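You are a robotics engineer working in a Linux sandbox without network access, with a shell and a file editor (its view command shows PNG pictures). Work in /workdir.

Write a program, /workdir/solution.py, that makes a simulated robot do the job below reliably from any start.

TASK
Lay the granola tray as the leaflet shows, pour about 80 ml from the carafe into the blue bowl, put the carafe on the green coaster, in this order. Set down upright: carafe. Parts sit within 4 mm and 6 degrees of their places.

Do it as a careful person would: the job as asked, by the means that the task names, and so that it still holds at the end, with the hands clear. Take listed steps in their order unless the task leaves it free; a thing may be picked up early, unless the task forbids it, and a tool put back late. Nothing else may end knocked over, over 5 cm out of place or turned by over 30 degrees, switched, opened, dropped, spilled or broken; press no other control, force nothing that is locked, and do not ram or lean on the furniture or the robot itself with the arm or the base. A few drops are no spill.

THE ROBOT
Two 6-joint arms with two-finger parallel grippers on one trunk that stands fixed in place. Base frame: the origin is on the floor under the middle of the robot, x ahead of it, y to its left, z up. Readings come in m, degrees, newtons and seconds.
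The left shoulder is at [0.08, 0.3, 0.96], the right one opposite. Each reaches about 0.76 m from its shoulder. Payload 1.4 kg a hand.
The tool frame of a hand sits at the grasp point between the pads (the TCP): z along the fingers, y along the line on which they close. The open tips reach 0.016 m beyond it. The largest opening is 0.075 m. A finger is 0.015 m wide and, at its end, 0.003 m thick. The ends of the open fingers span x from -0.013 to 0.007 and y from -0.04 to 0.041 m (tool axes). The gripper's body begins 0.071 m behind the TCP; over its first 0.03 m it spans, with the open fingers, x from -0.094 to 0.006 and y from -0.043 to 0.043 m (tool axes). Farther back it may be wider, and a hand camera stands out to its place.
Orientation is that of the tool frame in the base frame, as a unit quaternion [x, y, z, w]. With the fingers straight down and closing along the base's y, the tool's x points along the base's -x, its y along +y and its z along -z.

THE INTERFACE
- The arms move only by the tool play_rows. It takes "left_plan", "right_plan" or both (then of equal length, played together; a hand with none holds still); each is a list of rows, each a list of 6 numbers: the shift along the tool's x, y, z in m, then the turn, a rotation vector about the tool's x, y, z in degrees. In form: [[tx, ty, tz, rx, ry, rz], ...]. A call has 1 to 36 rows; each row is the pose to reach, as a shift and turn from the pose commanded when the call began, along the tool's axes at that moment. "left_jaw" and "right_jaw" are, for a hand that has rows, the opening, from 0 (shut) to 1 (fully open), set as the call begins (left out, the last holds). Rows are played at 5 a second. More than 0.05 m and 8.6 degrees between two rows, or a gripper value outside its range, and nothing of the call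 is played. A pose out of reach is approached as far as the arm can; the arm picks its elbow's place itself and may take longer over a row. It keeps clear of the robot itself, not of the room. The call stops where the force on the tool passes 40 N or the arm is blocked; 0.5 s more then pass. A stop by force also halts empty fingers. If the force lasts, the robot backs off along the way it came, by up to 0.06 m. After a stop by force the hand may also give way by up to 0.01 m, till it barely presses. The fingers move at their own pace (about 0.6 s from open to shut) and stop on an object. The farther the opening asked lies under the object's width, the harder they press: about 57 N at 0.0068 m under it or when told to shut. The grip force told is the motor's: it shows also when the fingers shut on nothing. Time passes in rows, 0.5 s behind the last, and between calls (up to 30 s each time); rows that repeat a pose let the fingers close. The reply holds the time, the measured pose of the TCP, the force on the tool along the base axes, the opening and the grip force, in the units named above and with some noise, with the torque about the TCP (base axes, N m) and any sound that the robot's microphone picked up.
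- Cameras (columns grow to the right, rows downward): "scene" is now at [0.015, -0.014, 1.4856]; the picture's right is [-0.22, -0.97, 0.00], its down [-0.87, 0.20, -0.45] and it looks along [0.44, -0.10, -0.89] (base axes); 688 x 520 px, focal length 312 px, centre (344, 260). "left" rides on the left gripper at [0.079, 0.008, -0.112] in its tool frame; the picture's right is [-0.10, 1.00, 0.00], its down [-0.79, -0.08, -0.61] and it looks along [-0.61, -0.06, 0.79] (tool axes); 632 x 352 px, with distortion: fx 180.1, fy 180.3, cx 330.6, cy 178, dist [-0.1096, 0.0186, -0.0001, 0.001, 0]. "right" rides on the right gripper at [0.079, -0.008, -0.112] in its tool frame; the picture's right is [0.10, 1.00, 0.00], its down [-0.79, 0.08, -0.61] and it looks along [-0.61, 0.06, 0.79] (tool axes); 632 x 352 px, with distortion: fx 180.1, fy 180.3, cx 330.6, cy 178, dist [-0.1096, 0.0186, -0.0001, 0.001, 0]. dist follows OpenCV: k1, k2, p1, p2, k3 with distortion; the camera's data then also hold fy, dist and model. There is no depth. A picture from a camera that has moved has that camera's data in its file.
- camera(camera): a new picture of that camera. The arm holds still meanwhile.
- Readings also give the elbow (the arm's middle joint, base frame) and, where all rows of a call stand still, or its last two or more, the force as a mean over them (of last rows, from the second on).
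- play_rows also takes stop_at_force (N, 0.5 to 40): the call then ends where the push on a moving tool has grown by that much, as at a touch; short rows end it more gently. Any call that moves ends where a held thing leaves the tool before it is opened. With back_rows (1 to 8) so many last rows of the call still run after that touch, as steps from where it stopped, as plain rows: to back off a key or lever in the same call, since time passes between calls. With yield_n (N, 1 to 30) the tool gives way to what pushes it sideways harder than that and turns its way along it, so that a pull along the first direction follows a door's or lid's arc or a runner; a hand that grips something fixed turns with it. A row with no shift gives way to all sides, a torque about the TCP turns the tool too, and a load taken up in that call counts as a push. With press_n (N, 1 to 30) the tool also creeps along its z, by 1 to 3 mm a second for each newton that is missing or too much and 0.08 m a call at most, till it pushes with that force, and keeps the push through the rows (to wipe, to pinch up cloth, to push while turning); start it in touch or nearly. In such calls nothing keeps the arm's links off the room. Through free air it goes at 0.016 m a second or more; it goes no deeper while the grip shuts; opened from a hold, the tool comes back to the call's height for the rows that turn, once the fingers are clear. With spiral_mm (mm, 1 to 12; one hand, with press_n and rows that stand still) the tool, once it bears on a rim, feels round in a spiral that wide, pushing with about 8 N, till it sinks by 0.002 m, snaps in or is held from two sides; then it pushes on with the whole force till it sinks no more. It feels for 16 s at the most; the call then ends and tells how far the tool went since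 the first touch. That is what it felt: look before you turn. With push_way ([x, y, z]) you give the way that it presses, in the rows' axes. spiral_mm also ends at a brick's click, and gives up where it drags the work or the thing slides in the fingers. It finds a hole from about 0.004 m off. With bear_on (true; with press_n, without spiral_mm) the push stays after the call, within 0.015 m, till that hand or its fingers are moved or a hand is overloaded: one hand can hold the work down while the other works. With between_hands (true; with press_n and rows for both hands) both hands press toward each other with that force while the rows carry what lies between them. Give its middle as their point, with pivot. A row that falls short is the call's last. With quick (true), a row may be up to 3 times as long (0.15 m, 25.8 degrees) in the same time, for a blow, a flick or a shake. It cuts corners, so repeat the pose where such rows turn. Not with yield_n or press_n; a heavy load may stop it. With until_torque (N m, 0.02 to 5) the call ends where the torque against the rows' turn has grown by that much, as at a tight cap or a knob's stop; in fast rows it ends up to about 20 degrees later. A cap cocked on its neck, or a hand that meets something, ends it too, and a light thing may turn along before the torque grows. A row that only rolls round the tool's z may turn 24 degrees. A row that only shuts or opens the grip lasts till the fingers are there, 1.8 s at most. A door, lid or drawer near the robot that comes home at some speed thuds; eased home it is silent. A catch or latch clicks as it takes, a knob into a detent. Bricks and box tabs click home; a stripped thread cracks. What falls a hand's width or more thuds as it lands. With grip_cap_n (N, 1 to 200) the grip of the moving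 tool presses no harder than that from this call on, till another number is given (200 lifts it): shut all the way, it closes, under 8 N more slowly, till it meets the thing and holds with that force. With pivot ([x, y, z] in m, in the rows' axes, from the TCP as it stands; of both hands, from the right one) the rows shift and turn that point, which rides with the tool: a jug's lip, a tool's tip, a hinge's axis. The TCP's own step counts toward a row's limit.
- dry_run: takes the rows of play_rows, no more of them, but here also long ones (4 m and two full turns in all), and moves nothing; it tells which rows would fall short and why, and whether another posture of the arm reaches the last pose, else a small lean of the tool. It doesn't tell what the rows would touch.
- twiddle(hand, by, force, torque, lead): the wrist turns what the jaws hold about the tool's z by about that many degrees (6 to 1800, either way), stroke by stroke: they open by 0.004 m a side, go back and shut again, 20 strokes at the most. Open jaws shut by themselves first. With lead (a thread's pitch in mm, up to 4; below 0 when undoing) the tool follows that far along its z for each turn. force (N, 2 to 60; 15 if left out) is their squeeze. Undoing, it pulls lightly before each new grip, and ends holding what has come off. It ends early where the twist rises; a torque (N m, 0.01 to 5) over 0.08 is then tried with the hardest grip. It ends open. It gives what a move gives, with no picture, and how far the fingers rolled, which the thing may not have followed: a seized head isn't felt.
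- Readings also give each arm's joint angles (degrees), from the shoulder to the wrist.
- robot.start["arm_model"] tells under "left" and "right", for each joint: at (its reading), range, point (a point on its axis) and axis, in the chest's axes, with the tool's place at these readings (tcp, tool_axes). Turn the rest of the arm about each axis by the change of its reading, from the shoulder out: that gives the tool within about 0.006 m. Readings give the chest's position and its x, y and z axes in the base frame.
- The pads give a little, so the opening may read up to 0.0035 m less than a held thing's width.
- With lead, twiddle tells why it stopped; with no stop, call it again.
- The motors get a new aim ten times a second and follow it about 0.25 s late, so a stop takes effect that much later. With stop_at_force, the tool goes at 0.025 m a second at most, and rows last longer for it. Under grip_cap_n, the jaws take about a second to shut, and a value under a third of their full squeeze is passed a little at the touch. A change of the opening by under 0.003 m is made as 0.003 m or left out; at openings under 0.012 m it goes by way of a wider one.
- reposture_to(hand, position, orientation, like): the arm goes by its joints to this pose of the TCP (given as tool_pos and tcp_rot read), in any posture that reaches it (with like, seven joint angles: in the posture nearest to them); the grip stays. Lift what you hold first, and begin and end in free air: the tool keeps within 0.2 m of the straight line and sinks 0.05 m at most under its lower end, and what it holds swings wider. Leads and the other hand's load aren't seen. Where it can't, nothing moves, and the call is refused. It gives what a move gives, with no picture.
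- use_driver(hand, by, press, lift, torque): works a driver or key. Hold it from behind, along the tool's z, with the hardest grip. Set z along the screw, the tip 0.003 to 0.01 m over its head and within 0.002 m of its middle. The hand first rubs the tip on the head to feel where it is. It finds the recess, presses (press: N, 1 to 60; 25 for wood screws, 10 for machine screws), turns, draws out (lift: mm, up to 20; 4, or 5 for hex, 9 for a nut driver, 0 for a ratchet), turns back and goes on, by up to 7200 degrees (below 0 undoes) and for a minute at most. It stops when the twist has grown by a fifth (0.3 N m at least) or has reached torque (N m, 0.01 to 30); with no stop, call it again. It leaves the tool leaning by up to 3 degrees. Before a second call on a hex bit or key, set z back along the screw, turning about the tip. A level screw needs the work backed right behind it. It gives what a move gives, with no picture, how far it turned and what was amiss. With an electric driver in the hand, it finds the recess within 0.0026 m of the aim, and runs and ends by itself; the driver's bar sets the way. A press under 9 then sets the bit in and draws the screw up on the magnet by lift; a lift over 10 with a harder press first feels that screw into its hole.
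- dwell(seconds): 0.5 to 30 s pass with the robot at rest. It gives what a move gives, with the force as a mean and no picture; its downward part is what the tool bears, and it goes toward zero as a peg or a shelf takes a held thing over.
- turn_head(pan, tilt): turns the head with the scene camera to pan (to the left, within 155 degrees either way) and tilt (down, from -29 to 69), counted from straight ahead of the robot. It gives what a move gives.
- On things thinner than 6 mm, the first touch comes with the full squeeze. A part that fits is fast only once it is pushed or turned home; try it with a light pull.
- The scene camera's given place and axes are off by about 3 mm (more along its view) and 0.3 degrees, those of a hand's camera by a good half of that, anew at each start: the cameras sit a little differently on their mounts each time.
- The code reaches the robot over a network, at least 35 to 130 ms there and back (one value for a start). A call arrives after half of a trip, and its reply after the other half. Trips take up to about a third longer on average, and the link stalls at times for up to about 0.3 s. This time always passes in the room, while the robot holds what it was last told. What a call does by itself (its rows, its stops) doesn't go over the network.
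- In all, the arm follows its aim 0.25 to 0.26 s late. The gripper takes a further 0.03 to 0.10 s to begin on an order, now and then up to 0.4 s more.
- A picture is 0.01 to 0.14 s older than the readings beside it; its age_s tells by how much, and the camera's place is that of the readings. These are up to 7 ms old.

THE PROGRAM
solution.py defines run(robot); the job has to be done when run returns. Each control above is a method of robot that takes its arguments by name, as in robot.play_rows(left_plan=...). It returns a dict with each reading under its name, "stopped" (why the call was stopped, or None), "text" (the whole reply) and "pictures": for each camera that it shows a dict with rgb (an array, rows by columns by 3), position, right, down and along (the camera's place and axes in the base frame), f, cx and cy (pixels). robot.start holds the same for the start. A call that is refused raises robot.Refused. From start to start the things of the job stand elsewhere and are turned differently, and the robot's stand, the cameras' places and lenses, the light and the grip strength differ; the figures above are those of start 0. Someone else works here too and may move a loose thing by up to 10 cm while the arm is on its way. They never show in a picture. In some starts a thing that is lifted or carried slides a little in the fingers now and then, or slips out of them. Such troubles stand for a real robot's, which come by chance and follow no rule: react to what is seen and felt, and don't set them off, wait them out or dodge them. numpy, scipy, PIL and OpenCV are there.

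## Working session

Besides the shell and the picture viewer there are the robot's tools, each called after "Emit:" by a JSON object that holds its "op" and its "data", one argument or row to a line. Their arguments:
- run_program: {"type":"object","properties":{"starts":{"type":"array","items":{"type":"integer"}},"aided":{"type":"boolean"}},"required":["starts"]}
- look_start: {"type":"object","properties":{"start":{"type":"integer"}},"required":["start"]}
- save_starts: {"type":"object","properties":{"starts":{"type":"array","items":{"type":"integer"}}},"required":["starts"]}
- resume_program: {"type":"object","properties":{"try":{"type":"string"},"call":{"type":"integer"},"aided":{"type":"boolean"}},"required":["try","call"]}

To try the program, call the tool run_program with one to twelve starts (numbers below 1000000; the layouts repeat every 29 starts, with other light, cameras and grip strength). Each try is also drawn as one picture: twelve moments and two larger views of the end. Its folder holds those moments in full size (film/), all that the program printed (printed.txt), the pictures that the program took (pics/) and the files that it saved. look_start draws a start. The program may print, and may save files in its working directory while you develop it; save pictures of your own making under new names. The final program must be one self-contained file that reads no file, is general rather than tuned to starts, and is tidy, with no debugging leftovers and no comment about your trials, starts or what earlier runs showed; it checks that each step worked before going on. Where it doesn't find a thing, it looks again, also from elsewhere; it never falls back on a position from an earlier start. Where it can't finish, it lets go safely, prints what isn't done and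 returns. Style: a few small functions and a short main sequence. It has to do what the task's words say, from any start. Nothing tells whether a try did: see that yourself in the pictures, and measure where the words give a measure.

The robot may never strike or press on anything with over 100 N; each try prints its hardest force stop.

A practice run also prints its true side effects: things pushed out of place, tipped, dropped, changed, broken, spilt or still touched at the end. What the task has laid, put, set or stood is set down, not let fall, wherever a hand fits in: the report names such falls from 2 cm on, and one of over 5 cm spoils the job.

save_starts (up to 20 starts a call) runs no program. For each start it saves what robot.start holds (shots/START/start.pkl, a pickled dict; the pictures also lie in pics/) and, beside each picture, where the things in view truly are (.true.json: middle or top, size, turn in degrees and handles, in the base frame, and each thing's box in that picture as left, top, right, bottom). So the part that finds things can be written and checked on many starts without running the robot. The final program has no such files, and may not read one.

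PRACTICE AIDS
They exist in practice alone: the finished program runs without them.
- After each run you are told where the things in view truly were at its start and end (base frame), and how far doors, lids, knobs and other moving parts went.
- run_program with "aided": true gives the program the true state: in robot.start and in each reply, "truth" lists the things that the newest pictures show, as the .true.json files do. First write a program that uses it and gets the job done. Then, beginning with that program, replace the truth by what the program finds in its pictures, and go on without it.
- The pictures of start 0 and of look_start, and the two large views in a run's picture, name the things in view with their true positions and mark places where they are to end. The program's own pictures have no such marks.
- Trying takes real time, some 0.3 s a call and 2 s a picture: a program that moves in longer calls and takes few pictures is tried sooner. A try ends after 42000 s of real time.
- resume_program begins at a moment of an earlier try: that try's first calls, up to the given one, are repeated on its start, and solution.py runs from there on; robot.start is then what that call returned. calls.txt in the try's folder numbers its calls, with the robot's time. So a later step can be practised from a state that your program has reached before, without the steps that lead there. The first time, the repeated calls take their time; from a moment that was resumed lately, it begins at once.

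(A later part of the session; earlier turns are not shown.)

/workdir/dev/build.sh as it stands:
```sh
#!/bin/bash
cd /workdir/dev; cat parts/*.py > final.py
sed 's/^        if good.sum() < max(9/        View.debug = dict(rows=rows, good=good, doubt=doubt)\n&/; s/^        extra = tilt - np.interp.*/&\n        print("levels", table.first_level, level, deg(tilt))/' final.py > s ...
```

```bash
cd /workdir; sed -n 480,930p dev/final.py
```

```text
        for number, outline in enumerate(outlines):
            points, normals = self.silhouette(outline.points, camera)
            if len(points) == 0:
                continue
            pixels = self.pixels(points, camera)
            outward = points[:, :2] - outline.points[:, :2].mean(0)
            facing = outward @ camera[:2, 3] / (norm(outward, axis=1) * norm(camera[:2, 3]) + 1e-9)
            shown = (self.sample(self.free, pixels[None])[0] > 0.99) & (points[:, Z] < outline.top)
            shown &= outline.side * (facing - 0.35 * outline.side) >= 0
            if shown.any():
                points, normals, pixels = points[shown], normals[shown], pixels[shown]
                offset, strength = self.edges(pixels, normals, outline.step, reach)
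                scatter = np.hypot(self.blur, outline.rough * self.focal[0] / norm(points - camera[:3, 3], axis=1))
                rows.append(np.c_[points, normals, pixels + offset[:, None] * normals, strength, scatter,
                                  np.full(len(points), number)])
        return np.vstack(rows)

    def slopes(self, points, camera, moves):
        """The pixels of points, and how they change with the errors that move the camera."""
        here = self.pixels(points, camera)
        changes = [self.pixels(points, camera @ as_pose(nudge)) - here for nudge in 1e-5 * np.eye(6)]
        return here, np.stack(changes, -1) / 1e-5 @ moves

    def fit(self, thing, least=0.33):
        """Lays the thing's outlines on the picture. Where enough of them fit, the belief learns from it.

        Tells whether they did, or gives None where too little of the thing could show.
        """
        belief, outlines, active = self.belief, thing.kind.outlines, np.r_[self.errors, thing.error]
        camera = lambda state: inv(thing.pose(state)) @ self.pose_of(state)
        state, prior = belief.mean, belief.cov[np.ix_(active, active)]
        nudges = 1e-5 * np.eye(len(state))[active]
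        moves = np.array([as_twist(inv(camera(state)) @ camera(state + nudge)) for nudge in nudges]).T / 1e-5
        here, slope = self.slopes(np.vstack([outline.points for outline in outlines]), camera(state), moves)
        shown = self.sample(self.free, here[None])[0] > 0.99
        if not shown.any():
            return None
        doubt = np.median(np.sqrt(np.einsum("nij,jk,nik->n", slope, prior, slope))[shown])
        for reach in np.geomspace(np.clip(2 * doubt + 2, 4, 30), 3, 4 if doubt < 8 else 7).round():
            rows = self.matches(outlines, camera(state), reach)
            if len(rows) < 16:
                return None
            here, slope = self.slopes(rows[:, :3], camera(state), moves)
            pull, info, good = weigh(rows, here, slope, prior, (state - belief.mean)[active], reach)
            state = belief.mean + belief.cov[:, active] @ pull
        if good.sum() < max(9, least * len(rows)):
            return False
        learned = belief.cov[:, active] @ info @ belief.cov[active]
        belief.mean, belief.cov = state, belief.cov - (learned + learned.T) / 2
        return True


def weigh(rows, here, slope, prior, start, reach):
    """A Kalman step in which stray edges count little and each outline may swell a bit.

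    Gives the pull and the information on the errors, and how well each edge agrees.
    """
    normals, strength, scatter, size = rows[:, 3:5], rows[:, 7], rows[:, 8], len(prior)
    swell = rows[:, 9:] == np.unique(rows[:, 9])
    design = np.c_[np.einsum("ni,nij->nj", normals, slope), swell]
    joint = block_diag(prior, *(0.7 * scatter @ swell / swell.sum(0))**2)
    step = np.pad(start, (0, len(joint) - size))
    target = ((rows[:, 5:7] - here) * normals).sum(1) + design @ step
    for width in np.geomspace(reach / 2, max(reach / 8, 0.5), 4):
        scale = np.maximum(width, 1.5 * scatter)
        weight = 0.4 * strength / (1 + ((target - design @ step) / scale)**2)**2 / scale**2
        info = design.T @ (weight[:, None] * design)
        gain = inv(np.eye(len(joint)) + info @ joint)
        pull = gain @ design.T @ (weight * target)
        step = joint @ pull
    return pull[:size], (gain @ info)[:size, :size], strength * (np.abs(target - design @ step) < 2 * scatter)


def area(x_from, x_to, y_from, y_to, z):
    """A grid of points at one height."""
    x, y = np.meshgrid(np.arange(x_from, x_to, 3.5 * MM), np.arange(y_from, y_to, 3.5 * MM))
    return np.dstack([x, y, np.full_like(x, z)])


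def likeness(view, colour, cast):
    """For each pixel, how well it matches a colour (0 to 1)."""
    if colour == DARK_LINE:
        dark = cv2.morphologyEx(view.tone[..., 0], cv2.MORPH_BLACKHAT, np.ones((5, 5), np.uint8))
        return view.free * np.tanh(dark / 0.15)
    if colour == "oats":
        size = 2 * int(0.05 * view.focal[0] / (view.pose()[Z, 3] - TABLE)) + 1
        cast = tone_of(cv2.medianBlur(view.rgb.astype(np.uint8), size).astype(np.float32))
    middle, width = np.float32(COLOURS[colour])
    shades = (0, 0.5, 1) if colour == "white" else (0,)
    misses = [np.square(np.square((view.tone - cast - middle - shade * SHADE) / width)).sum(2) for shade in shades]
    return view.free * np.exp(-0.5 * np.min(misses, 0))


def search(view, kind, cast, spots, favour):
    """The score and pose of the best match for a kind of thing on a grid of spots; `favour` adds to their scores."""
    maps = {colour: likeness(view, colour, cast) for _, colour, _ in kind.marks}
    centre = kind.marks[0][0].mean(0) * (1, 1, 0)

    def score(marks, places, turn):
        return sum(view.sample(maps[colour], view.pixels(places + turn[:, :3, :3] @ (point - centre)))
                   * weight / len(points) for points, colour, weight in marks for point in points)

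    rough = score(kind.marks[:1] if kind in (TRAY, SPOON) else kind.marks, spots, np.eye(4)[None])
    best = np.argsort(-rough - favour, axis=None)[:800]
    places = spots.reshape(-1, 3)[best]
    headings = np.eye(4)[None] if kind.headings is None else kind.headings
    scores = score(kind.marks, places[:, None], headings) + favour.ravel()[best, None]
    i, j = np.unravel_index(scores.argmax(), scores.shape)
    return scores[i, j], shift(*places[i]) @ headings[j] @ shift(*-centre)


# ---------------------------------------------------------------- moving

FLEX = spread(1.5, 1.5, 0.35, 0.35)     # the part of an arm's error that changes with its posture


def gap(start, end):
    """Shift and turn from one pose to another, along the base's axes."""
    return np.r_[end[:3, 3] - start[:3, 3], as_twist(end @ inv(start))[3:]]


def strides(start, end, length, turn):
    """How many steps of this length and turn lie between two poses."""
    way = gap(start, end)
    return max(norm(way[:3]) / length, norm(way[3:]) / turn)


class Arm:
    """Moves to true poses: it makes up for the errors of the readings and for the joints' friction."""

    def __init__(self, robot, belief, side, pair):
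        self.robot, self.belief, self.side, self.pair = robot, belief, side, pair
        self.base = np.add(robot.start["arm_model"][side]["point"][0][:2] + [0], robot.start["chest position"])
        self.zero = belief.add(rad([1.5, 1.5, 1.5, 3, 3, 3]))
        self.stand = belief.add(spread(8, 8, 0.7, 0))
        self.flex = belief.add(FLEX)
        self.mount_error = belief.add(spread(1.2, 2, 0.15, 0.15))
        self.joints, self.lash = np.zeros(6), np.zeros(6)
        self.load = np.zeros(4)     # the middle of what is held, in the tool frame, times its weight
        self.start_from(robot.start)
        self.mount = inv(self.command) @ camera_pose(robot.start["pictures"][side])
        self.parking = rad([70 * np.sign(self.base[Y]), 0, 95, 70, 0, 0])
        self.calibrated = False

    def read(self, reply):
        self.opening = reply[self.side + "_opening"]
        return pose(Rotation.from_quat(reply[self.side + "_tcp_rot"]), reply[self.side + "_tool_pos"])

    def note(self, reply):
        joints = inverse(self.base, self.read(reply))
        lead = self.aim - joints
        self.lash = np.where(np.abs(lead) > 0.4 * FRICTION_LAG, np.sign(lead) * BACKLASH, self.lash)
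        self.belief.forget(self.flex, FLEX, keep=0.995 * np.exp(-norm(joints - self.lash - self.joints) / 1.2))
        self.joints = joints - self.lash

    def start_from(self, reply):
        """At the start and after a stop, the robot takes the measured pose for the command."""
        self.command = self.read(reply)
        self.aim = inverse(self.base, self.command)
        self.note(reply)

    def pose(self, state=None, joints=None):
        state, joints = self.belief.mean if state is None else state, self.joints if joints is None else joints
        shoulder = shift(*self.base) @ as_pose(state[self.stand])
        return shoulder @ forward(np.zeros(3), joints + state[self.zero]) @ as_pose(state[self.flex])

    def joints_for(self, tool):
        state = self.belief.mean
        shoulder = shift(*self.base) @ as_pose(state[self.stand])
        return inverse(np.zeros(3), inv(shoulder) @ tool @ inv(as_pose(state[self.flex]))) - state[self.zero]

    def look(self):
        """A picture from the hand, taken once the arm is at rest."""
        for _ in range(4):
            picture = self.robot.camera(camera=self.side)["pictures"][self.side]
            expected = forward(self.base, self.joints + self.lash) @ self.mount
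            if strides(expected, camera_pose(picture), 2 * MM, rad(0.45)) < 1:
                break
            self.note(self.robot.dwell(seconds=0.5))
        camera = lambda state: self.pose(state) @ self.mount @ as_pose(state[self.mount_error])
        return View(picture, self.belief, camera, np.r_[self.zero, self.stand, self.flex, self.mount_error],
                    [carry(self.pose(), piece) for piece in gripper(self.opening)[:5]])

    def sag(self, joints):
        """How far the load bends each joint."""
        energy = (forward(self.base, joints + 1e-4 * np.eye(7, 6)) @ self.load)[:, Z]
        return (energy[:6] - energy[6]) / 1e-4 / STIFFNESS

    def play(self, aims, **options):
        commands = forward(self.base, np.array([aim + self.sag(aim) for aim in aims]))
        rows = [as_twist(inv(self.command) @ command) * np.repeat([1, deg(1)], 3) for command in commands]
        try:
            reply = self.robot.play_rows(**{self.side + "_plan": np.array(rows).tolist()}, **options)
        except self.robot.Refused as refusal:
            raise Trouble(f"a move was refused: {refusal}") from refusal
        self.command, self.aim = commands[-1], aims[-1]
        self.note(reply)
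        if reply["stopped"]:
            for arm in self.pair:
                arm.start_from(reply)
            raise Trouble(f"the {self.side} arm was stopped: {reply['stopped']}")
        if "out of reach" in reply["text"] and np.abs(self.aim - self.joints).max() > rad(4):
            position, turn, angles = (reply[f"{self.side}_{name}"] for name in ("tool_pos", "tcp_rot", "joint angles"))
            with suppress(self.robot.Refused):
                self.robot.reposture_to(hand=self.side, position=position, orientation=turn, like=angles)
            self.start_from(reply)
            raise Trouble(f"the {self.side} arm fell short")

    def jaw(self, opening, **options):
        self.play([self.aim] * 3, **{self.side + "_jaw": min(opening / WIDEST, 1)}, **options)

    def let_loose(self, opening):
        self.load = np.zeros(4)
        self.jaw(opening)

    def send(self, aims):
        """Commands these joint angles one after another, in rows that are short enough."""
        steps = [self.aim]
        for aim in aims:
            rows = strides(*forward(self.base, np.array([steps[-1], aim])), 42 * MM, rad(7.5))
            steps += list(np.linspace(steps[-1], aim, int(rows) + 2)[1:])
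        steps = steps[1:] + steps[-1:] * 2
        for first in range(0, len(steps), 36):
            self.play(steps[first:first + 36])

    def follow(self, path):
        """Goes through these joint angles, with each command ahead of its joint by the lag."""
        at, lead, aims = self.joints, np.zeros(6), []
        for joints in path:
            moving = np.abs(joints - at) > rad(0.1)
            at, lead = np.where(moving, joints, at), np.where(moving, np.sign(joints - at) * FRICTION_LAG, lead)
            aims.append(at + lead)
        self.send(aims)

    def nudge(self, step):
        """A small step. A joint that goes on its way keeps its lag; one that turns back rather falls short."""
        way, lead = np.sign(step), self.aim - self.joints
        lag = np.clip(way * lead, 0.8 * FRICTION_LAG, 1.8 * FRICTION_LAG)
        self.send([self.joints + np.where(way, step + way * lag, 0.5 * lead)])

    def glide(self, *corners, pace=20 * MM):
        """Goes through these joint angles, easing in and out; the pace is the length of a row."""
        if slack(self.base, corners[-1]) < rad(-4):
            raise Trouble(f"the {self.side} arm cannot reach")
        corners = np.clip([self.joints, *corners], LOW - rad(2), HIGH + rad(2))
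        tools = forward(self.base, corners)
        way = np.cumsum([0] + [strides(a, b, pace, pace / 0.3) + 1e-6 for a, b in zip(tools, tools[1:])])
        time = np.linspace(0, 1, int(way[-1] + np.sqrt(2 * way[-1])) + 2)[1:]
        stations = way[-1] * time**2 * (3 - 2 * time)
        self.follow(np.column_stack([np.interp(stations, way, angles) for angles in corners.T]))

    def move(self, tool, pace=20 * MM):
        self.glide(self.joints_for(tool), pace=pace)

    def settle(self, target, tolerance, point=np.eye(4)):
        """Brings a point that rides with the tool to the target, by small steps of as few joints as will do."""
        misses = [np.inf] * 3
        for _ in range(10):
            here = self.pose() @ point
            miss = gap(here, target) / tolerance
            misses.append(norm(miss))
            slopes = np.array([gap(here, moved @ point) / tolerance
                               for moved in self.pose(joints=self.joints + 1e-4 * np.eye(6))]).T / 1e-4
            steps = np.array([chosen * np.linalg.lstsq(slopes * chosen, miss, rcond=1e-3)[0]
                              for chosen in itertools.product((0, 1), repeat=6)])
            scatter = np.hypot((steps != 0) * JOINT_SCATTER, 0.2 * steps) * norm(slopes, axis=0)
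            left = norm(miss - steps @ slopes.T, axis=1)**2 + norm(scatter, axis=1)**2
            if norm(miss) < 1 or norm(miss) > 0.9 * misses[-4] or left.min() > 0.8 * norm(miss)**2:
                return
            self.nudge(np.clip(self.joints + steps[left.argmin()], LOW - rad(2), HIGH + rad(2)) - self.joints)


# ---------------------------------------------------------------- planning

ROUND = turns(0, 360, 10)
LIP_RADIUS, LIP_HEIGHT = 19 * MM, 112 * MM


def hover(tools, share=1.0):
    """Where the hand waits above a grip."""
    return shift(z=share * 50 * MM) @ tools @ shift(z=share * -35 * MM)


def strain(arm, stages, pieces, obstacles):
    """What it costs to pass each row of tool poses: more near the joints' ends and near obstacles."""
    room = slack(arm.base, arm.joints_for(stages)).min(1)
    costs, within = np.full(len(stages), np.inf), room > rad(2)
    gaps = clearance(stages[within, 0], pieces, obstacles)
    costs[within] = 6 * np.exp(-room[within] / rad(6)) + 5 * np.exp(-gaps / (3 * MM))
    return costs


def grip_costs(arm, kind, at, obstacles, taking):
    """For each of a kind's grips, the cost to take or leave it here and the side of a round thing that suits best."""
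    opening = kind.opening + 4 * MM if taking else kind.width + kind.parting + MM
    sides = ROUND if kind.headings is None else ROUND[:1]
    tools = (at @ sides[:, None] @ kind.grips).reshape(-1, 4, 4)
    stages = np.stack([tools, hover(tools), shift(z=60 * MM) @ tools], 1)
    costs = strain(arm, stages, gripper(opening), obstacles).reshape(len(sides), -1)
    return costs.min(0) + np.linspace(0, 0.4, len(kind.grips)), sides[costs.argmin(0)]


def first_leg(arms, kind, places, obstacles):
    """The cheapest way from the first place to the last, by any others.

    Gives its cost and, of its first leg, the arm, the grip and the thing's pose at the end.
    """
    takes = [[grip_costs(arm, kind, place, obstacles, True) for arm in arms] for place in places[:-1]]
    leaves = [[grip_costs(arm, kind, place, obstacles, False) for arm in arms] for place in places[1:]]
    to_take, to_leave = (np.array([[cost for cost, _ in row] for row in rows]) for rows in (takes, leaves))
    legs = to_take[:, None] + to_leave + 2
    rest = np.r_[np.full(len(places) - 2, np.inf), 0]
    for _ in range(2):
        rest[:-1] = (legs[1:].min((2, 3)) + rest).min(1)
    total = legs[0] + rest[:, None, None]
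    stop, hand, grip = np.unravel_index(total.argmin(), total.shape)
    taken, left = takes[0][hand][1][grip], leaves[stop][hand][1][grip]
    return total.min(), arms[hand], taken @ kind.grips[grip], places[stop + 1] @ left @ inv(taken)


def cluster_places(arms, tray):
    """The clusters' places, in the order that leaves the fingers most room in the bowl."""
    def cost(order):
        obstacles, total = carry(tray @ BOWL_PLACE, BOWL.solid), 0
        for place in order:
            total += min(grip_costs(arm, CLUSTER, tray @ place, obstacles, False)[0].min() for arm in arms)
            obstacles = np.r_[obstacles, carry(tray @ place, CLUSTER.solid)]
        return total

    return min(itertools.permutations(CLUSTER_PLACES), key=cost)


def viewpoint(arm, point, stance, obstacles):
    """A tool pose from which the hand's camera sees a point, as near to a stance as the arm can stand.

    A stance is the slope and the turn of the line of sight in degrees, and its length in mm.
    """
    changes = np.array(list(itertools.product(range(-24, 25, 6), range(-45, 46, 15), (-30, 0, 30), (-14, -7, 0))))
    slope, turn, distance, off_fingers = (changes + (*stance, 25)).T
    tools = (shift(*point) @ spin(Z, np.arctan2(*(point - arm.base)[1::-1]) + rad(turn)) @ spin(Y, rad(180 - slope))
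             @ shift(z=-distance * MM) @ spin(Y, rad(off_fingers)) @ shift(*-arm.mount[:3, 3]))
    costs = strain(arm, tools[:, None], gripper(WIDEST), obstacles[::3] + (0, 0, 20 * MM))
    if costs.min() == np.inf:
        raise Trouble(f"the {arm.side} hand cannot get there to look")
    return tools[np.argmin(costs + norm(changes / (12, 25, 40, 20), axis=1))]


def lift_over(tools, pieces, obstacles, margin):
    """How far each tool pose has to rise to clear the obstacles."""
    lift, blocked = np.zeros(len(tools)), np.full(len(tools), True)
    while blocked.any():
        gaps = np.full(len(tools), np.inf)
        gaps[blocked] = clearance((shift(z=lift) @ tools)[blocked], pieces, obstacles)
        blocked = gaps < margin
        lift += 4 * MM * blocked
    return lift


def route(arm, goal, pieces, obstacles, level=None):
    """Joint angles along a low, clear way to a tool pose. A frame that rides with the tool can be kept level."""
    start, end = arm.pose(), arm.joints_for(goal)
    share = np.linspace(0, 1, int(strides(start, goal, 25 * MM, rad(8))) + 3)
    tools = arm.pose(joints=arm.joints + share[:, None] * (end - arm.joints))
    if level is not None:
        tools = np.array([levelled(tool @ level, 0) @ inv(level) for tool in tools])
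    line, ways = goal[:3, 3] - start[:3, 3], []
    aside = np.cross(line, (0, 0, 1)) / (norm(line[:2]) + 0.05)
    margin = np.minimum(5 + 60 * np.sin(np.pi * share), 16) * MM
    for bow in (0, 0.06, -0.06, 0.12, -0.12):
        tools[:, :3, 3] = start[:3, 3] + np.outer(share, line) + bow * np.outer(np.sin(np.pi * share), aside)
        lift = maximum_filter1d(lift_over(tools, pieces, obstacles, margin), 3)
        path = arm.joints_for(shift(z=lift) @ tools)
        ways.append((lift.max() + 0.15 * abs(bow) + max(rad(3) - slack(arm.base, path).min(), 0), [*path, end]))
        if ways[-1][0] < 20 * MM:
            break
    return min(ways, key=lambda way: way[0])[1]


def tipped(bowl, way, side, tilts):
    """Poses of the carafe with its lip over the bowl's middle. It pours toward `way`, over its own `side`."""
    return (shift(*bowl[:3, 3]) @ spin(Z, way) @ shift(z=60 * MM) @ spin(Y, tilts)
            @ shift(-LIP_RADIUS, 0, -LIP_HEIGHT) @ spin(Z, -side))


def pour_plan(arm, grip, bowl, obstacles):
    """The cheapest way to pour with this grip: its cost, the way that the milk runs and the carafe's side."""
    tilts, ways, options = rad([90, 70, 50, 25, 0]), rad(np.arange(0, 360, 10)), []
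    rise, pieces = shift(z=np.cos(tilts) * 110 * MM), gripper(CARAFE.width)
    stream = bowl[:3, 3] + MM * np.linspace((0, 0, 60), (15, 0, 10), 8)
    for side in rad(np.arange(-60, 61, 15)):
        dry = clearance(tipped(bowl, 0, side, tilts[:3]) @ grip, pieces, stream).min()
        costs = strain(arm, rise @ tipped(bowl, ways[:, None], side, tilts) @ grip, pieces, obstacles)
        options.append((costs.min() + 5 * np.exp((8 * MM - dry) / (3 * MM)), ways[costs.argmin()], side))
    return min(options)


# ---------------------------------------------------------------- the table

ROUGH, NUDGED, DRAGGED = spread(10, 2, 1, 6), spread(1.5, 0.2, 0.2, 1), spread(1.5, 0, 0, 0.5)
WIDE_STANCES = (36, 0, 360), (48, 35, 310), (40, -35, 320)
STEEP_STANCES = (18, 30, 230), (18, -30, 230)
CLOSE_STANCES = (18, 0, 220), (30, 60, 200), (30, -60, 200)


class Table:
    """The robot, and what it knows of the things before it."""

    def __init__(self, robot):
        self.robot, self.belief, self.arms = robot, Belief(), []
        self.arms += [Arm(robot, self.belief, side, self.arms) for side in ("left", "right")]
        self.head_error = self.belief.add(spread(3, 5, 0.3, 0.3))
        self.things = [Thing(self.belief, kind) for kind in (TRAY, LEAFLET, BOWL, SPOON, POT, CARAFE, *[CLUSTER] * 3)]
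        self.tray, self.leaflet, self.bowl, self.spoon, self.pot, self.carafe, *self.clusters = self.things
        self.first_level, self.poured = None, 0

    def others(self, thing=None):
        return [other for other in self.things if other is not thing and other.anchor is not None]

    def laid(self):
        return [thing for thing in self.things if thing.holder is self.tray]

    def obstacles(self, but=None):
        """Points on the other things. The carafe also has to keep out of the bowl's mouth."""
        mouth = carry(self.bowl.pose(), lathe((45, 47), (30, 47), (15, 47))) if but is self.carafe else np.zeros((0, 3))
        return np.vstack([mouth] + [other.points() for other in self.others(but)])

    def over_tray(self, points):
        return (np.abs(carry(inv(self.tray.pose()), points)[..., :2]) < (0.15, 0.115)).all(-1)

    def over_bowl(self, points):
        return norm((points - self.bowl.pose()[:3, 3])[..., :2], axis=-1) < 58 * MM

    def see(self, view, thing):
        """Fits a thing to a picture, as far as the things before it let it show."""
        if not thing.kind.outlines:
            return None
        eye = view.pose()[:3, 3]
        nearer = [other for other in self.others(thing) if other.kind.grips is not None and
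                  (thing is self.tray or other.distance(eye) < thing.distance(eye))]
        hidden = view.covered([outline for other in nearer for outline in other.pieces()])
        if thing.kind is CLUSTER and self.over_bowl(thing.pose()[:3, 3]):
            wall = view.covered(self.bowl.pieces()) & ~view.covered([carry(self.bowl.pose(), lathe((57, 48)))])
            hidden = wall | view.covered([other.points() for other in self.others(thing) if other.kind is CLUSTER])
        elif thing.kind is CLUSTER and self.over_tray(thing.points()).any():
            return view.without(hidden).fit(thing, least=0.6) or view.speckled().without(hidden).fit(thing) or None
        return view.without(hidden).fit(thing)

    def spot(self, view, thing, doubt):
        """Fits a thing where it is believed to be, and failing that with more doubt."""
        seen = self.see(view, thing)
        if seen is False:
```

```bash
cd /workdir; sed -n 930,1373p dev/final.py
```

```text
        if seen is False:
            thing.loosen(doubt)
            seen = self.see(view, thing)
        return seen

    def bearings(self, view, but=None):
        """Fits the tray, and the bowl once it stands on it. Tells whether the tray was seen."""
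        seen = self.see(view, self.tray)
        if self.bowl in self.laid() and self.bowl is not but:
            self.see(view, self.bowl)
        return seen

    def head_view(self, pan, tilt):
        for arm in self.arms:
            self.park(arm)
        self.robot.turn_head(pan=pan, tilt=tilt)
        picture = self.robot.camera(camera="scene")["pictures"]["scene"]
        return View(picture, self.belief, lambda state: camera_pose(picture) @ as_pose(state[self.head_error]),
                    self.head_error)

    def hand_view(self, arm, point, stance):
        self.travel(arm, viewpoint(arm, point, stance, self.obstacles()))
        return arm.look()

    def travel(self, arm, tool):
        arm.glide(*route(arm, tool, gripper(arm.opening), self.obstacles()), pace=35 * MM)

    def park(self, arm):
        if norm(arm.joints - arm.parking) > rad(12):
            self.travel(arm, arm.pose(joints=arm.parking))

    def take_turn(self, arm):
        """Gets the other arm out of the way. An arm's first turn begins with some looks at the tray."""
        for other in self.arms:
            if other is not arm:
                self.park(other)
        if not arm.calibrated:
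            views = (self.hand_view(arm, self.tray.pose()[:3, 3], stance) for stance in WIDE_STANCES)
            arm.calibrated = sum(bool(self.see(view, self.tray)) for view in views) > 1
        if not arm.calibrated:
            raise Trouble(f"the {arm.side} hand does not see the tray")


def stayed(table, view, thing):
    """Whether the tray or a cluster in the bowl is where it was. The other things are sought anew."""
    if thing.anchor is None:
        return False
    snug = thing.kind is CLUSTER and table.over_bowl(thing.pose()[:3, 3])
    return (thing is table.tray or snug) and table.see(view, thing)


def seek(table, view, cast, thing, known):
    """Searches a picture for a thing, near its last place if it has one and apart from the known things."""
    kind, loose, new = thing.kind, thing.kind.grips is not None, thing.anchor is None
    spots = area(0.15, 0.95, -0.8, 0.7, START_HEIGHT if loose else TABLE)
    near = {"cluster": table.bowl, "pot": table.spoon, "carafe": table.pot}.get(kind.name) if new else thing
    away = norm(spots - near.pose()[:3, 3], axis=2) if near in table.others() else np.full(spots.shape[:2], 0.2)
    favour = 0.1 * (away < 15 * MM) * (kind is CLUSTER) - (away > 0.3)
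    if loose:
        x, y, _ = np.moveaxis(carry(inv(table.leaflet.pose()), spots), -1, 0)
        favour -= (x > -0.02) & (np.abs(y) < 0.3)
        favour -= sum(0.15 * (norm((spots - blank)[..., :2], axis=2) < 15 * MM) for blank in thing.blanks)
        spots[table.over_tray(spots), Z] = TABLE + FLOOR + 2 * MM
    small = [piece for other in known if other.kind in (SPOON, POT, CLUSTER) for piece in other.pieces()]
    hidden = cv2.dilate(view.covered(small).astype(np.uint8), np.ones((3, 3))) > 0
    on_wood = kind is CLUSTER and table.over_tray(spots) & ~table.over_bowl(spots)
    score, at = search(view.without(hidden), kind, cast, spots, favour - on_wood)
    if score < kind.least and kind is CLUSTER:
        close = on_wood & (norm(spots - view.pose()[:3, 3], axis=2) < 0.27)
        patches = view.speckled().without(hidden | view.covered(table.bowl.pieces()))
        score, at = search(patches, kind, cast, spots, np.where(close, favour + 0.12 * (thing.origin is not None), -1))
    if score < kind.least:
        return False
    untouched = new or thing.origin is None and thing.distance(at[:3, 3]) < 15 * MM
    thing.put(at, spread(12, 0, 0, 4) if not loose else spread(10, 0.7, 0.3, 6) if untouched else ROUGH)
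    table.see(view, thing)
    return True


def hand_views(table, thing, stances, first=None):
    """Pictures of a thing from those stances that the hands can take, by the given or else the nearer hand first."""
    point, arms = thing.pose()[:3, 3], sorted(table.arms, key=lambda arm: (arm is not first, thing.distance(arm.base)))
    for arm, stance in itertools.product(arms, stances):
        with suppress(Trouble):
            table.take_turn(arm)
            yield table.hand_view(arm, point, stance)


def lookouts(table, missing):
    """Pictures from the head, then from the hands: over what is still missing, over the tray and all about."""
    if missing[0].kind is CLUSTER and missing[0].origin is not None and missing[0].holder is None:
        yield from itertools.islice(hand_views(table, missing[0], CLOSE_STANCES), 3)
    for pan, tilt in ((0, 62), (-20, 54), (20, 54)):
        yield table.head_view(pan, tilt)
    for thing in (missing[0], table.tray):
        if thing in table.others():
            yield from hand_views(table, thing, CLOSE_STANCES)
    for arm in table.arms if table.tray in table.others() else ():
        table.take_turn(arm)
        for share, turn in itertools.product((1.3, 0.4), (25, -25)):
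            yield table.hand_view(arm, np.array([0.52, share * arm.base[Y], TABLE]), (30, turn, 340))


def survey(table, needed):
    """Finds the things that are not laid yet, and looks from elsewhere until it has those of the needed kind."""
    known, missing = table.laid(), [needed]
    for view in lookouts(table, missing):
        top = view.pixels(area(0.25, 0.75, -0.7, 0.55, TABLE))
        cast = np.median(view.sample(view.tone, top)[view.sample(view.free, top) > 0.99], 0)
        for thing in table.things:
            if thing not in known and (stayed(table, view, thing) or seek(table, view, cast, thing, known)):
                known.append(thing)
            if thing.anchor is None and thing.kind in (TRAY, LEAFLET, BOWL):
                break
        missing[:] = [thing for thing in table.things
                      if thing not in known and (thing.kind in (TRAY, needed.kind) or thing.anchor is None)]
        if not missing:
            return
    raise Trouble("not found: " + ", ".join(thing.kind.name for thing in missing))


# ---------------------------------------------------------------- handling

def hand_with(arm, thing):
    return gripper(arm.opening) + [carry(thing.within(arm), thing.kind.solid)]


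def holds(arm, thing):
    return arm.opening > 1.5 * MM and abs(arm.opening - thing.kind.width) < 9 * MM


def bear(arm, thing, less=0.0):
    """Makes up for the thing's weight from the next move on."""
    arm.load = (thing.kind.weight - less) * thing.within(arm) @ np.r_[thing.kind.solid.mean(0), 1]


def check_hold(table, arm, thing):
    """Looks how the thing lies in the fingers, and gives the picture."""
    view = arm.look()
    thing.loosen(spread(*thing.kind.play))
    if table.spot(view, thing, spread(5, 8, 10, 10)) is False or not holds(arm, thing):
        raise Trouble(f"the {thing.kind.name} is no longer seen in the fingers")
    return view


def approach(table, arm, thing, grip):
    """Brings the open fingers round a thing, in steps with a look before each."""
    kind = thing.kind
    table.take_turn(arm)
    arm.jaw(kind.opening + 10 * MM)
    table.travel(arm, hover(thing.pose() @ grip))
    for share, opening in ((0.5, kind.opening + 10 * MM), (0, kind.opening)):
        view = arm.look()
        table.bearings(view, but=thing)
        if table.spot(view, thing, ROUGH * share) is False and (share or kind is not CLUSTER):
            raise Trouble(f"the {kind.name} is not where it was")
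        arm.jaw(opening)
        arm.move(hover(thing.pose() @ grip, share))
        arm.settle(hover(thing.pose() @ grip, share), spread(1.5, 2, 2.5, 2.5))
    table.see(arm.look(), thing)
    arm.settle(thing.pose() @ grip, spread(1.5, 1.2, 2.5, 2.5))


def pick(table, arm, thing, grip):
    kind = thing.kind
    thing.blanks.append(thing.pose()[:3, 3])
    approach(table, arm, thing, shift(z=-2 * MM * thing.fumbled) @ grip)
    thing.origin = thing.pose()
    arm.jaw(0, grip_cap_n=kind.squeeze)
    if not holds(arm, thing):
        raise Trouble(f"the fingers missed the {kind.name}")
    thing.blanks.clear()
    thing.loosen(spread(*kind.play) * (1.3, 1.3, 0.2, 1, 1, 1.3))
    table.see(arm.look(), thing)
    thing.put(thing.pose(), spread(*kind.play), arm)
    bear(arm, thing)
    thing.fumbled = True
    arm.move(shift(z=25 * MM) @ arm.pose(), pace=12 * MM)
    check_hold(table, arm, thing)
    thing.fumbled = False


def bring(table, arm, thing, at):
    held, pieces = thing.within(arm), hand_with(arm, thing)
    tool = at @ inv(held)
    tool[Z, 3] += lift_over(tool[None], pieces, table.obstacles(thing), 8 * MM)[0]
    arm.glide(*route(arm, tool, pieces, table.obstacles(thing), held), pace=18 * MM)


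def withdraw(arm):
    for pace in (12 * MM, 20 * MM):
        with suppress(Trouble):
            arm.move(hover(arm.pose(), 0.5), pace=pace)


def release(arm, thing, height, support):
    thing.put(levelled(thing.pose(), height), spread(2, 0.4, 0.5, 3), support)
    arm.let_loose(arm.opening + thing.kind.parting)
    withdraw(arm)


def look_over(table, arm, middle, looks=2, radius=0.1):
    """Looks down on what is laid round a thing. What should show there and does not counts as not laid."""
    table.tray.loosen(DRAGGED)
    verdicts = {thing: [] for thing in table.laid() if thing.kind is not CLUSTER or not table.poured}
    for thing in verdicts:
        thing.loosen(NUDGED)
    for view in itertools.islice(hand_views(table, middle, STEEP_STANCES, arm), looks):
        if not table.spot(view, table.tray, 4 * DRAGGED):
            raise Trouble("the tray is not where it was")
        for thing, seen in verdicts.items():
            if thing is table.bowl or thing.distance(middle.pose()[:3, 3]) < radius:
                seen.append(table.spot(view, thing, 3 * NUDGED))
    for thing, seen in verdicts.items():
        if False in seen and True not in seen:
            print(f"the {thing.kind.name} is not where it was set down")
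            thing.put(thing.pose(), ROUGH)


def set_down(table, arm, thing, place):
    """Sets the held thing on a place in the tray's frame, and looks where it has come to stand."""
    target = lambda height: shift(z=height) @ table.tray.pose() @ place
    bring(table, arm, thing, target(30 * MM))
    if not table.bearings(check_hold(table, arm, thing)):
        raise Trouble("the tray is not where it was")
    for height in (26 * MM, 9 * MM, 2 * MM):
        arm.move(target(height) @ inv(thing.within(arm)), pace=10 * MM)
        view = arm.look()
        table.bearings(view)
        thing.loosen(0.3 * spread(*thing.kind.play))
        table.see(view, thing)
        tolerance = spread(1, min(height / MM, 3), 2, 1.2 if thing.kind is SPOON else 6)
        arm.settle(target(height), tolerance, thing.within(arm))
    release(arm, thing, target(0)[Z, 3], table.tray)
    look_over(table, arm, thing)


def shift_to(table, thing, place):
    """One leg of a thing's way to its place."""
    kind, goal = thing.kind, table.tray.pose() @ place
    cost, arm, grip, target = first_leg(table.arms, kind, [thing.pose(), goal], table.obstacles(thing))
    if cost > 4.5:
        rests = [table.tray.pose() @ rest for rest in kind.rests]
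        cost, arm, grip, target = first_leg(table.arms, kind, [thing.pose(), *rests, goal], table.obstacles(thing))
    if cost == np.inf:
        raise Trouble(f"the {kind.name} is out of reach")
    place = inv(table.tray.pose()) @ target
    pick(table, arm, thing, grip)
    set_down(table, arm, thing, place)


def let_go(table, thing):
    """After a trouble: puts back what a hand still holds, and lifts the open hands."""
    for arm in table.arms:
        if thing.holder is arm:
            if holds(arm, thing):
                bring(table, arm, thing, shift(z=20 * MM) @ thing.origin)
                with suppress(Trouble):
                    arm.move(thing.origin @ inv(thing.within(arm)), pace=8 * MM)
            thing.put(levelled(thing.pose(), START_HEIGHT), ROUGH)
        if arm.load.any() or arm.opening < thing.kind.opening - 3 * MM:
            arm.let_loose(thing.kind.opening)
        if arm.pose()[Z, 3] < TABLE + 0.12:
            withdraw(arm)
    if thing in table.others():
        thing.put(thing.pose(), ROUGH)


def persist(table, thing, step, done):
    """Repeats a step with a thing until it is done, each time after a look at the table."""
    for _ in range(9):
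        if done():
            return
        try:
            if thing.holder in table.arms:
                let_go(table, thing)
            survey(table, thing)
            step()
        except Trouble as trouble:
            print(f"{trouble}; looking again")
            with suppress(Trouble):
                let_go(table, thing)
    raise Trouble(f"it did not work with the {thing.kind.name}")


def in_place(table, thing, place, tolerance):
    """Whether a thing is laid within a tolerance in mm and, unless it is round, about as many degrees."""
    if thing not in table.laid():
        return False
    way = gap(place, thing.within(table.tray))
    return norm(way[:2]) < tolerance * MM and (thing.kind.headings is None or abs(deg(way[5])) < 1.2 * tolerance)


def lay(table, thing, place, tolerance):
    persist(table, thing, lambda: shift_to(table, thing, place), lambda: in_place(table, thing, place, tolerance))


# ---------------------------------------------------------------- pouring

PORTION, NEAR_ENOUGH, ML_PER_METRE = 80, 7, 1780
# The level of the milk that stays in the carafe, against the tilt that it has had.
LEVELS, TILTS = MM * np.array([10, 14.5, 21.5, 31, 42.5, 54, 64, 71, 79]), rad([96, 92, 88, 84, 79.3, 75, 71, 67, 61])
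HEIGHTS = MM * np.arange(10, 96, 0.5)


def milk_line(view, carafe):
    """For each height in the carafe, how much of an edge runs level round its near side and its far side."""
    at = carafe.pose()
    eye, up = (inv(at) @ view.pose())[:3, 3], at[Z, :3]
    arcs = np.arctan2(eye[Y], eye[X]) + rad(np.linspace((-55, 130), (55, 230), 30).T.ravel())
    radius = np.interp(HEIGHTS, MM * np.array([75, 95]), MM * np.array([24, 18]))[:, None]
    x, y = radius * np.cos(arcs), radius * np.sin(arcs)
    surfaces = np.stack([x, y, HEIGHTS[:, None] - (up[X] * x + up[Y] * y) / up[Z]], -1)
    below, above = (view.sample(view.tone, view.pixels(carry(at @ shift(z=z), surfaces))) for z in (-MM, MM))
    step = uniform_filter1d((above - below).reshape(-1, 2, 30, 3), 11, axis=2) * (1, 2, 2)
    near, far = np.tanh(norm(step, axis=3) / 0.12).mean(2).T
    return near, np.where(HEIGHTS < eye @ up / up[Z] - 8 * MM, far, near)


def milk_level(lines, low, high):
    """The height between two bounds where the pictures show the surface. Below it the near side is plain."""
    near, far = gaussian_filter1d(np.mean(lines, 0), 1, axis=1)
    clutter = np.r_[np.zeros(8), np.cumsum(np.maximum(near - 0.3, 0))[:-8]] / 20
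    scores = (near + far - clutter) * (low < HEIGHTS) * (HEIGHTS < high)
    return HEIGHTS[scores.argmax()]


def tip(table, arm, plan, tilt, speed):
    """Tilts the carafe about its lip, as low over the bowl as it can go; the speed is in degrees a second."""
    carafe, start = table.carafe, slant(table.carafe.pose())
    tilts = np.linspace(start, tilt, int(5 * abs(deg(tilt - start)) / speed) + 2)
    tools = tipped(table.bowl.pose(), *plan, tilts) @ inv(carafe.within(arm))
    lift = lift_over(tools, hand_with(arm, carafe), table.obstacles(carafe), 10 * MM)
    arm.follow(arm.joints_for(shift(z=maximum_filter1d(lift, 3)) @ tools))


def look_while_tipped(table, arm, plan, tilt):
    tip(table, arm, plan, rad(tilt), 22)
    view = check_hold(table, arm, table.carafe)
    table.bearings(view)
    return view


def gauge(table, arm, plan, tilts):
    """Looks at the milk from some tilts short of pouring."""
    return [milk_line(look_while_tipped(table, arm, plan, tilt), table.carafe) for tilt in tilts]


def pour(table, arm):
    """Tilts the carafe as far as leaves the right level in it, reads the level, and tops up if need be."""
    carafe, extra = table.carafe, 0
    _, *plan = pour_plan(arm, inv(carafe.within(arm)), table.bowl.pose(), table.obstacles(carafe))
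    lines = [milk_line(arm.look(), carafe)]
    bring(table, arm, carafe, tipped(table.bowl.pose(), *plan, 0))
    level = milk_level(lines + gauge(table, arm, plan, [2]), 0 if table.first_level else 45 * MM, 1)
    table.first_level = table.first_level or level
    goal = table.first_level - PORTION / ML_PER_METRE
    for short in (13 * MM, 0, 0, 0):
        table.poured = (table.first_level - level) * ML_PER_METRE
        if table.poured > PORTION - NEAR_ENOUGH:
            return
        tilt = min(np.interp(goal + short, LEVELS, TILTS) + extra, rad(96))
        look_while_tipped(table, arm, plan, 45)
        tip(table, arm, plan, tilt, 8)
        table.robot.dwell(seconds=3)
        bear(arm, carafe, less=0.01 * PORTION)
        table.see(arm.look(), table.tray)
        level = milk_level(gauge(table, arm, plan, [10, 0]), 0, level + 3 * MM)
        extra = tilt - np.interp(level, LEVELS, TILTS)
    table.poured = (table.first_level - level) * ML_PER_METRE


def serve(table):
    """Takes the carafe with a grip that suits the bowl and the coaster too, pours, and sets it down."""
    carafe, obstacles, options = table.carafe, table.obstacles(table.carafe), []
    for arm in table.arms:
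        takes, sides = grip_costs(arm, CARAFE, carafe.pose(), obstacles, True)
        leaves, ends = grip_costs(arm, CARAFE, table.tray.pose() @ COASTER, obstacles, False)
        pours = [pour_plan(arm, grip, table.bowl.pose(), obstacles)[0] for grip in CARAFE.grips]
        options += zip(takes + pours + leaves, itertools.repeat(arm), CARAFE.grips, sides, ends)
    cost, arm, grip, side, end = min(options, key=lambda option: option[0])
    if carafe.holder is None and (cost > 12 or carafe.origin is not None):
        return shift_to(table, carafe, CARAFE.rests[0])
    carafe.put(carafe.pose() @ side, ROUGH)
    pick(table, arm, carafe, grip)
    pour(table, arm)
    set_down(table, arm, carafe, COASTER @ end)


# ---------------------------------------------------------------- the job

def lay_out(table, parts, tolerance):
    """Lays parts in their order, until the cameras of both hands show them all in place."""
    def astray():
        return [(thing, place) for thing, place in parts
                if not in_place(table, thing, place, 4 if thing is table.bowl else tolerance)]

    for _ in range(4 * len(parts)):
        if not astray():
            look_over(table, None, table.bowl, looks=4, radius=0.2)
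            if not astray():
                return
        lay(table, *astray()[0], 2.4)
    raise Trouble("the parts do not stay in their places")


def lay_tray(table):
    survey(table, table.bowl)
    granola = [(table.bowl, BOWL_PLACE), *zip(table.clusters, cluster_places(table.arms, table.tray.pose()))]
    lay_out(table, granola, 2.7)
    lay_out(table, [*granola, (table.spoon, SPOON_PLACE), (table.pot, POT_PLACE)], 3.2)


def pour_milk(table):
    persist(table, table.carafe, lambda: serve(table), lambda: table.poured > PORTION - NEAR_ENOUGH)
    print(f"{table.poured:.0f} ml poured")


def leave_carafe(table):
    lay(table, table.carafe, COASTER, 3.3)


def stand_back(table):
    """Sets down what is still held, and takes the empty hands away."""
    for thing in table.things:
        if thing.holder in table.arms:
            with suppress(Trouble):
                let_go(table, thing)
    for arm in table.arms:
        if not arm.load.any():
            with suppress(Trouble):
                table.park(arm)


def run(robot):
    table = Table(robot)
    steps = [("lay the tray", lay_tray), ("pour the milk", pour_milk), ("put the carafe on the coaster", leave_carafe)]
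    try:
        while steps:
            steps[0][1](table)
            steps.pop(0)
    except (Trouble, robot.Refused) as trouble:
        print(f"Not done: {', '.join(name for name, _ in steps)} ({trouble})")
    stand_back(table)
```

```bash
cd /workdir; bash dev/build.sh; cp dev/full.txt solution.py; cat dev/spy.py | head -80; cat dev/score.py; cat dev/moved.py; cat dev/us.py
```

```text
"""logging round the program: every call, every fit with the truth beside it"""
import sys,pickle,traceback; sys.path.insert(0,'/workdir/dev')
import numpy as np, sol
from rec import Rec
def snapshot(T,v,th):
    who=T.arms+T.things
    return dict(mean=T.belief.mean.copy(),cov=T.belief.cov.astype(np.float32),arms=[(a.joints.copy(),a.opening) for a in T.arms],
        things=[(t.anchor,None if t.holder is None else who.index(t.holder)) for t in T.things],i=T.things.index(th))
def freeze(T):
    who=T.arms+T.things
    return dict(mean=T.belief.mean.copy(),cov=T.belief.cov.copy(),arms=[{k:v for k,v in a.__dict__.items() if k not in('robot','belief','pair')} for a in T.arms],
        things=[(t.anchor,None if t.holder is None else who.index(t.holder)) for t in T.things],extra={k:v for k,v in T.__dict__.items() if isinstance(v,(float,int,np.ndarray))})
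def thaw(R,run,call):
    """the table as it was at a checkpoint of an earlier run"""
    import glob; d=sorted(glob.glob(f'/workdir/runs/{run}*'))[-1]; start,marks=pickle.load(open(d+'/marks.pkl','rb')); n=marks[call]
    now=R.start; R.start=start; R.log[0]=('start',None,start); T=sol.Table(R); who=T.arms+T.things; T.belief.mean,T.belief.cov=n['mean'],n['cov']
    for a,s in zip(T.arms,n['arms']): a.__dict__.update(s)
    for t,(a,h) in zip(T.things,n['things']): t.anchor,t.holder=a,None if h is None else who[h]
    T.__dict__.update(n.get('extra',{})); R.offset=call; return T
def wrap(robot):
    R=Rec(robot); R.fits=[]; R.events=[]; R.marks={}; R.offset=0
    fit=sol.View.fit
    def spy(v,th,*a,**k):
        sol.View.debug=None; before=th.pose(); T=R.table; snap=snapshot(T,v,th); ok=fit(v,th,*a,**k)
        R.fits.append(dict(snap=snap,call=max(i for i,x in enumerate(R.log) if x[0]=='camera'),name=th.kind.name,ok=ok,before=before,pose=th.pose(),cam=v.pose(),debug=sol.View.debug,
            held=isinstance(th.holder,sol.Arm),tray=T.tray.pose() if T else None,sd=np.sqrt(np.diag(th.belief.cov)[th.error]),tools=[a.pose() for a in T.arms] if T else None))
        return ok
    sol.View.fit=spy
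    init=sol.Table.__init__
    def made(s,*a,**k): init(s,*a,**k); R.table=s
    sol.Table.__init__=made
    def log(name):
        f=getattr(sol,name)
        def g(*a,**k):
            import copy; R.marks[R.offset+len(R.log)-1]=copy.deepcopy(freeze(R.table))
            R.events.append((len(R.log)-1,name,[x.kind.name if isinstance(x,sol.Thing) else x.side if isinstance(x,sol.Arm) else x for x in a if not isinstance(x,sol.Table)]))
            try: return f(*a,**k)
            except sol.Trouble as e: R.events.append((len(R.log)-1,'TROUBLE '+name,str(e))); raise
        setattr(sol,name,g)
    settle=sol.Arm.settle
    def settled(a,target,tol,point=np.eye(4)):
        n=len(R.log); g0=sol.gap(a.pose()@point,target); settle(a,target,tol,point)
        R.events.append((len(R.log)-1,'settle',dict(n=len(R.log)-n,g0=g0,g1=sol.gap(a.pose()@point,target),tol=tol,side=a.side)))
    sol.Arm.settle=settled
    sol.mark=lambda:print('mark',R.offset+len(R.log)-1)
    for n in ('mark','survey','pick','set_down','release','lay','pour','serve','look_over','let_go'): log(n)
    return R
def go(robot,main):
    R=wrap(robot)
    try: main(R)
    except Exception: e=sys.exc_info(); print('EXC',repr(e[1]),[(f.name,f.lineno) for f in traceback.extract_tb(e[2]) if 'sol' in f.filename][-3:])
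    finally:
        for n,k,r in R.log:
            if n not in ('camera','start'): r.pop('pictures',None)
        R.save(); pickle.dump((R.start,R.marks),open('marks.pkl','wb')); pickle.dump((R.fits,R.events),open('fits.pkl','wb'))
"""true errors of the laid parts, from the last truth in the log"""
from an import *
PL={'bowl':[BOWL_PLACE],'cluster':CLUSTER_PLACES,'spoon':[SPOON_PLACE],'syrup':[POT_PLACE],'carafe':[COASTER]}
def state(L,upto=None):
    out={}; T0=None
    for i,(n,k,r) in enumerate(L[:upto]):
        tr=r.get('truth') or []
        for t in tr:
            if 'bamboo' in t['name']: T0=shift(*t['centre'][:2],.74)@spin(Z,rad(t['yaw']))
        for t in tr:
            for nm,ps in PL.items():
                if nm in t['name'] and 'centre' in t and T0 is not None:
                    c=(inv(T0)@[*t['centre'],1])[:3]; j=int(np.argmin([norm(c[:2]-p[:2,3]) for p in ps])); e=(c-ps[j][:3,3])*1e3
                    if nm=='cluster' and norm(e[:2])>16: continue
                    out[nm,j]=(e,(t['yaw']-deg(heading(T0@ps[j]))+180)%360-180,t['tilt'],i)
    return out
def line(o): return ' '.join('%s(%.0f,%.0f)%s%s%s'%(n[:2],*e[:2],'y%.0f'%y if n=='spoon' else '','t%.0f'%t if t>2 else '','!' if norm(e[:2])>3.3 else '') for (n,j),(e,y,t,i) in sorted(o.items()))
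if __name__=='__main__':
  for run in sys.argv[1:]:
    for d in sorted(glob.glob(f'/workdir/runs/{run}*'),key=lambda d:int(d.split('start')[-1])):
        L,F,E=load(d.split('/')[-1]+'/'); print(d.split('/')[-1],len(L),line(state(L)),'| picks',''.join(r[0][0].upper()+r[1][:2]+' ' for c,n,r in E if n=='pick'))
        for c,n,r in E:
            if n in('TROUBLE pick','TROUBLE set_down','TROUBLE pour','TROUBLE survey','TROUBLE let_go'): print('     ',c,n[8:],r[:110])
        for c,n,r in E:
            if n=='pour':
                i=[i for i,x in enumerate(L) if i>c and x[0]=='dwell' and x[1]['seconds']==3]
                for i in i[:1]:
                    f=[f for f in F if f['call']>i][0]; held=[g for g in F if g['call']<i and g['name']=='carafe'][-1]; s=int(r[0]=='right')
                    P=f['tools'][s]@inv(held['tools'][s])@held['pose']; print('      pour at',i,'believed %.1f'%deg(slant(P)),'true',[t['tilt'] for t in L[f['call']][2]['truth'] if t['name']=='carafe'],'at45 %.1f/%.0f'%err(L,held)[2:],'before',line({k:v for k,v in state(L,c).items() if k[0]=='cluster'}))
"""when things moved while not held"""
from an import *
for run in sys.argv[1:]:
  for d in sorted(glob.glob(f'/workdir/runs/{run}*')):
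    L,F,E=load(d.split('/')[-1]+'/'); last={}; out=[]
    for i,(n,k,r) in enumerate(L):
        ev=[e for e in E if e[0]<i and e[1] in('pick','set_down','release','survey','pour','let_go','look_over')]; ev=ev[-1] if ev else (0,'',[])
        for t in r.get('truth') or []:
            nm=[k for k,v in TN.items() if v in t['name']]
            if nm and nm[0]!='cluster' and 'centre' in t:
                nm=nm[0]; c=np.array(t['centre'])
                if nm in last and norm((c-last[nm][0])[:2])>.0013:
                    mine=[e for e in E if last[nm][1]-40<e[0]<i and e[1] in('pick','set_down','release','pour') and (nm in [x for x in e[2] if isinstance(x,str)] or e[1]=='pour' and nm=='carafe')]
                    if not mine: out.append('%s %d-%d %s %s%s'%(nm,last[nm][1],i,((c-last[nm][0])[:2]*1e3).round(),ev[1],ev[2][:2]))
                last[nm]=c,i
    print(d.split('/')[-1],' | '.join(out))
"""errors (mm) from reported end positions: start | tray x y yaw | coaster x y | bowl | spoon x y yaw | pot | carafe | clusters..."""
import sys; from sol import *
for line in sys.stdin:
    if not line.strip(): continue
    p=[[float(v) for v in x.split()] for x in line.split('|')]; s,tr,co,bo,sp,po,ca,*cl=p
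    yaw=rad(tr[2])
    if co:
        y2=np.arctan2(co[1]-tr[1],co[0]-tr[0])-np.arctan2(-65,-100); d=(y2-yaw+np.pi)%(2*np.pi)-np.pi; yaw+=np.clip(.55*d,-rad(.5),rad(.5))
    T=shift(tr[0]*MM,tr[1]*MM)@spin(Z,yaw); e=lambda q,P:norm((T@P)[:2,3]/MM-q[:2])
    print(int(s[0]),'bowl %.1f spoon %.1f/%.0fdeg pot %.1f carafe %.1f clusters'%(e(bo,BOWL_PLACE),e(sp,SPOON_PLACE),(sp[2]-deg(yaw)-90+180)%360-180,e(po,POT_PLACE),e(ca,COASTER)),['%.1f'%min(e(c,P) for P in CLUSTER_PLACES) for c in cl])
```

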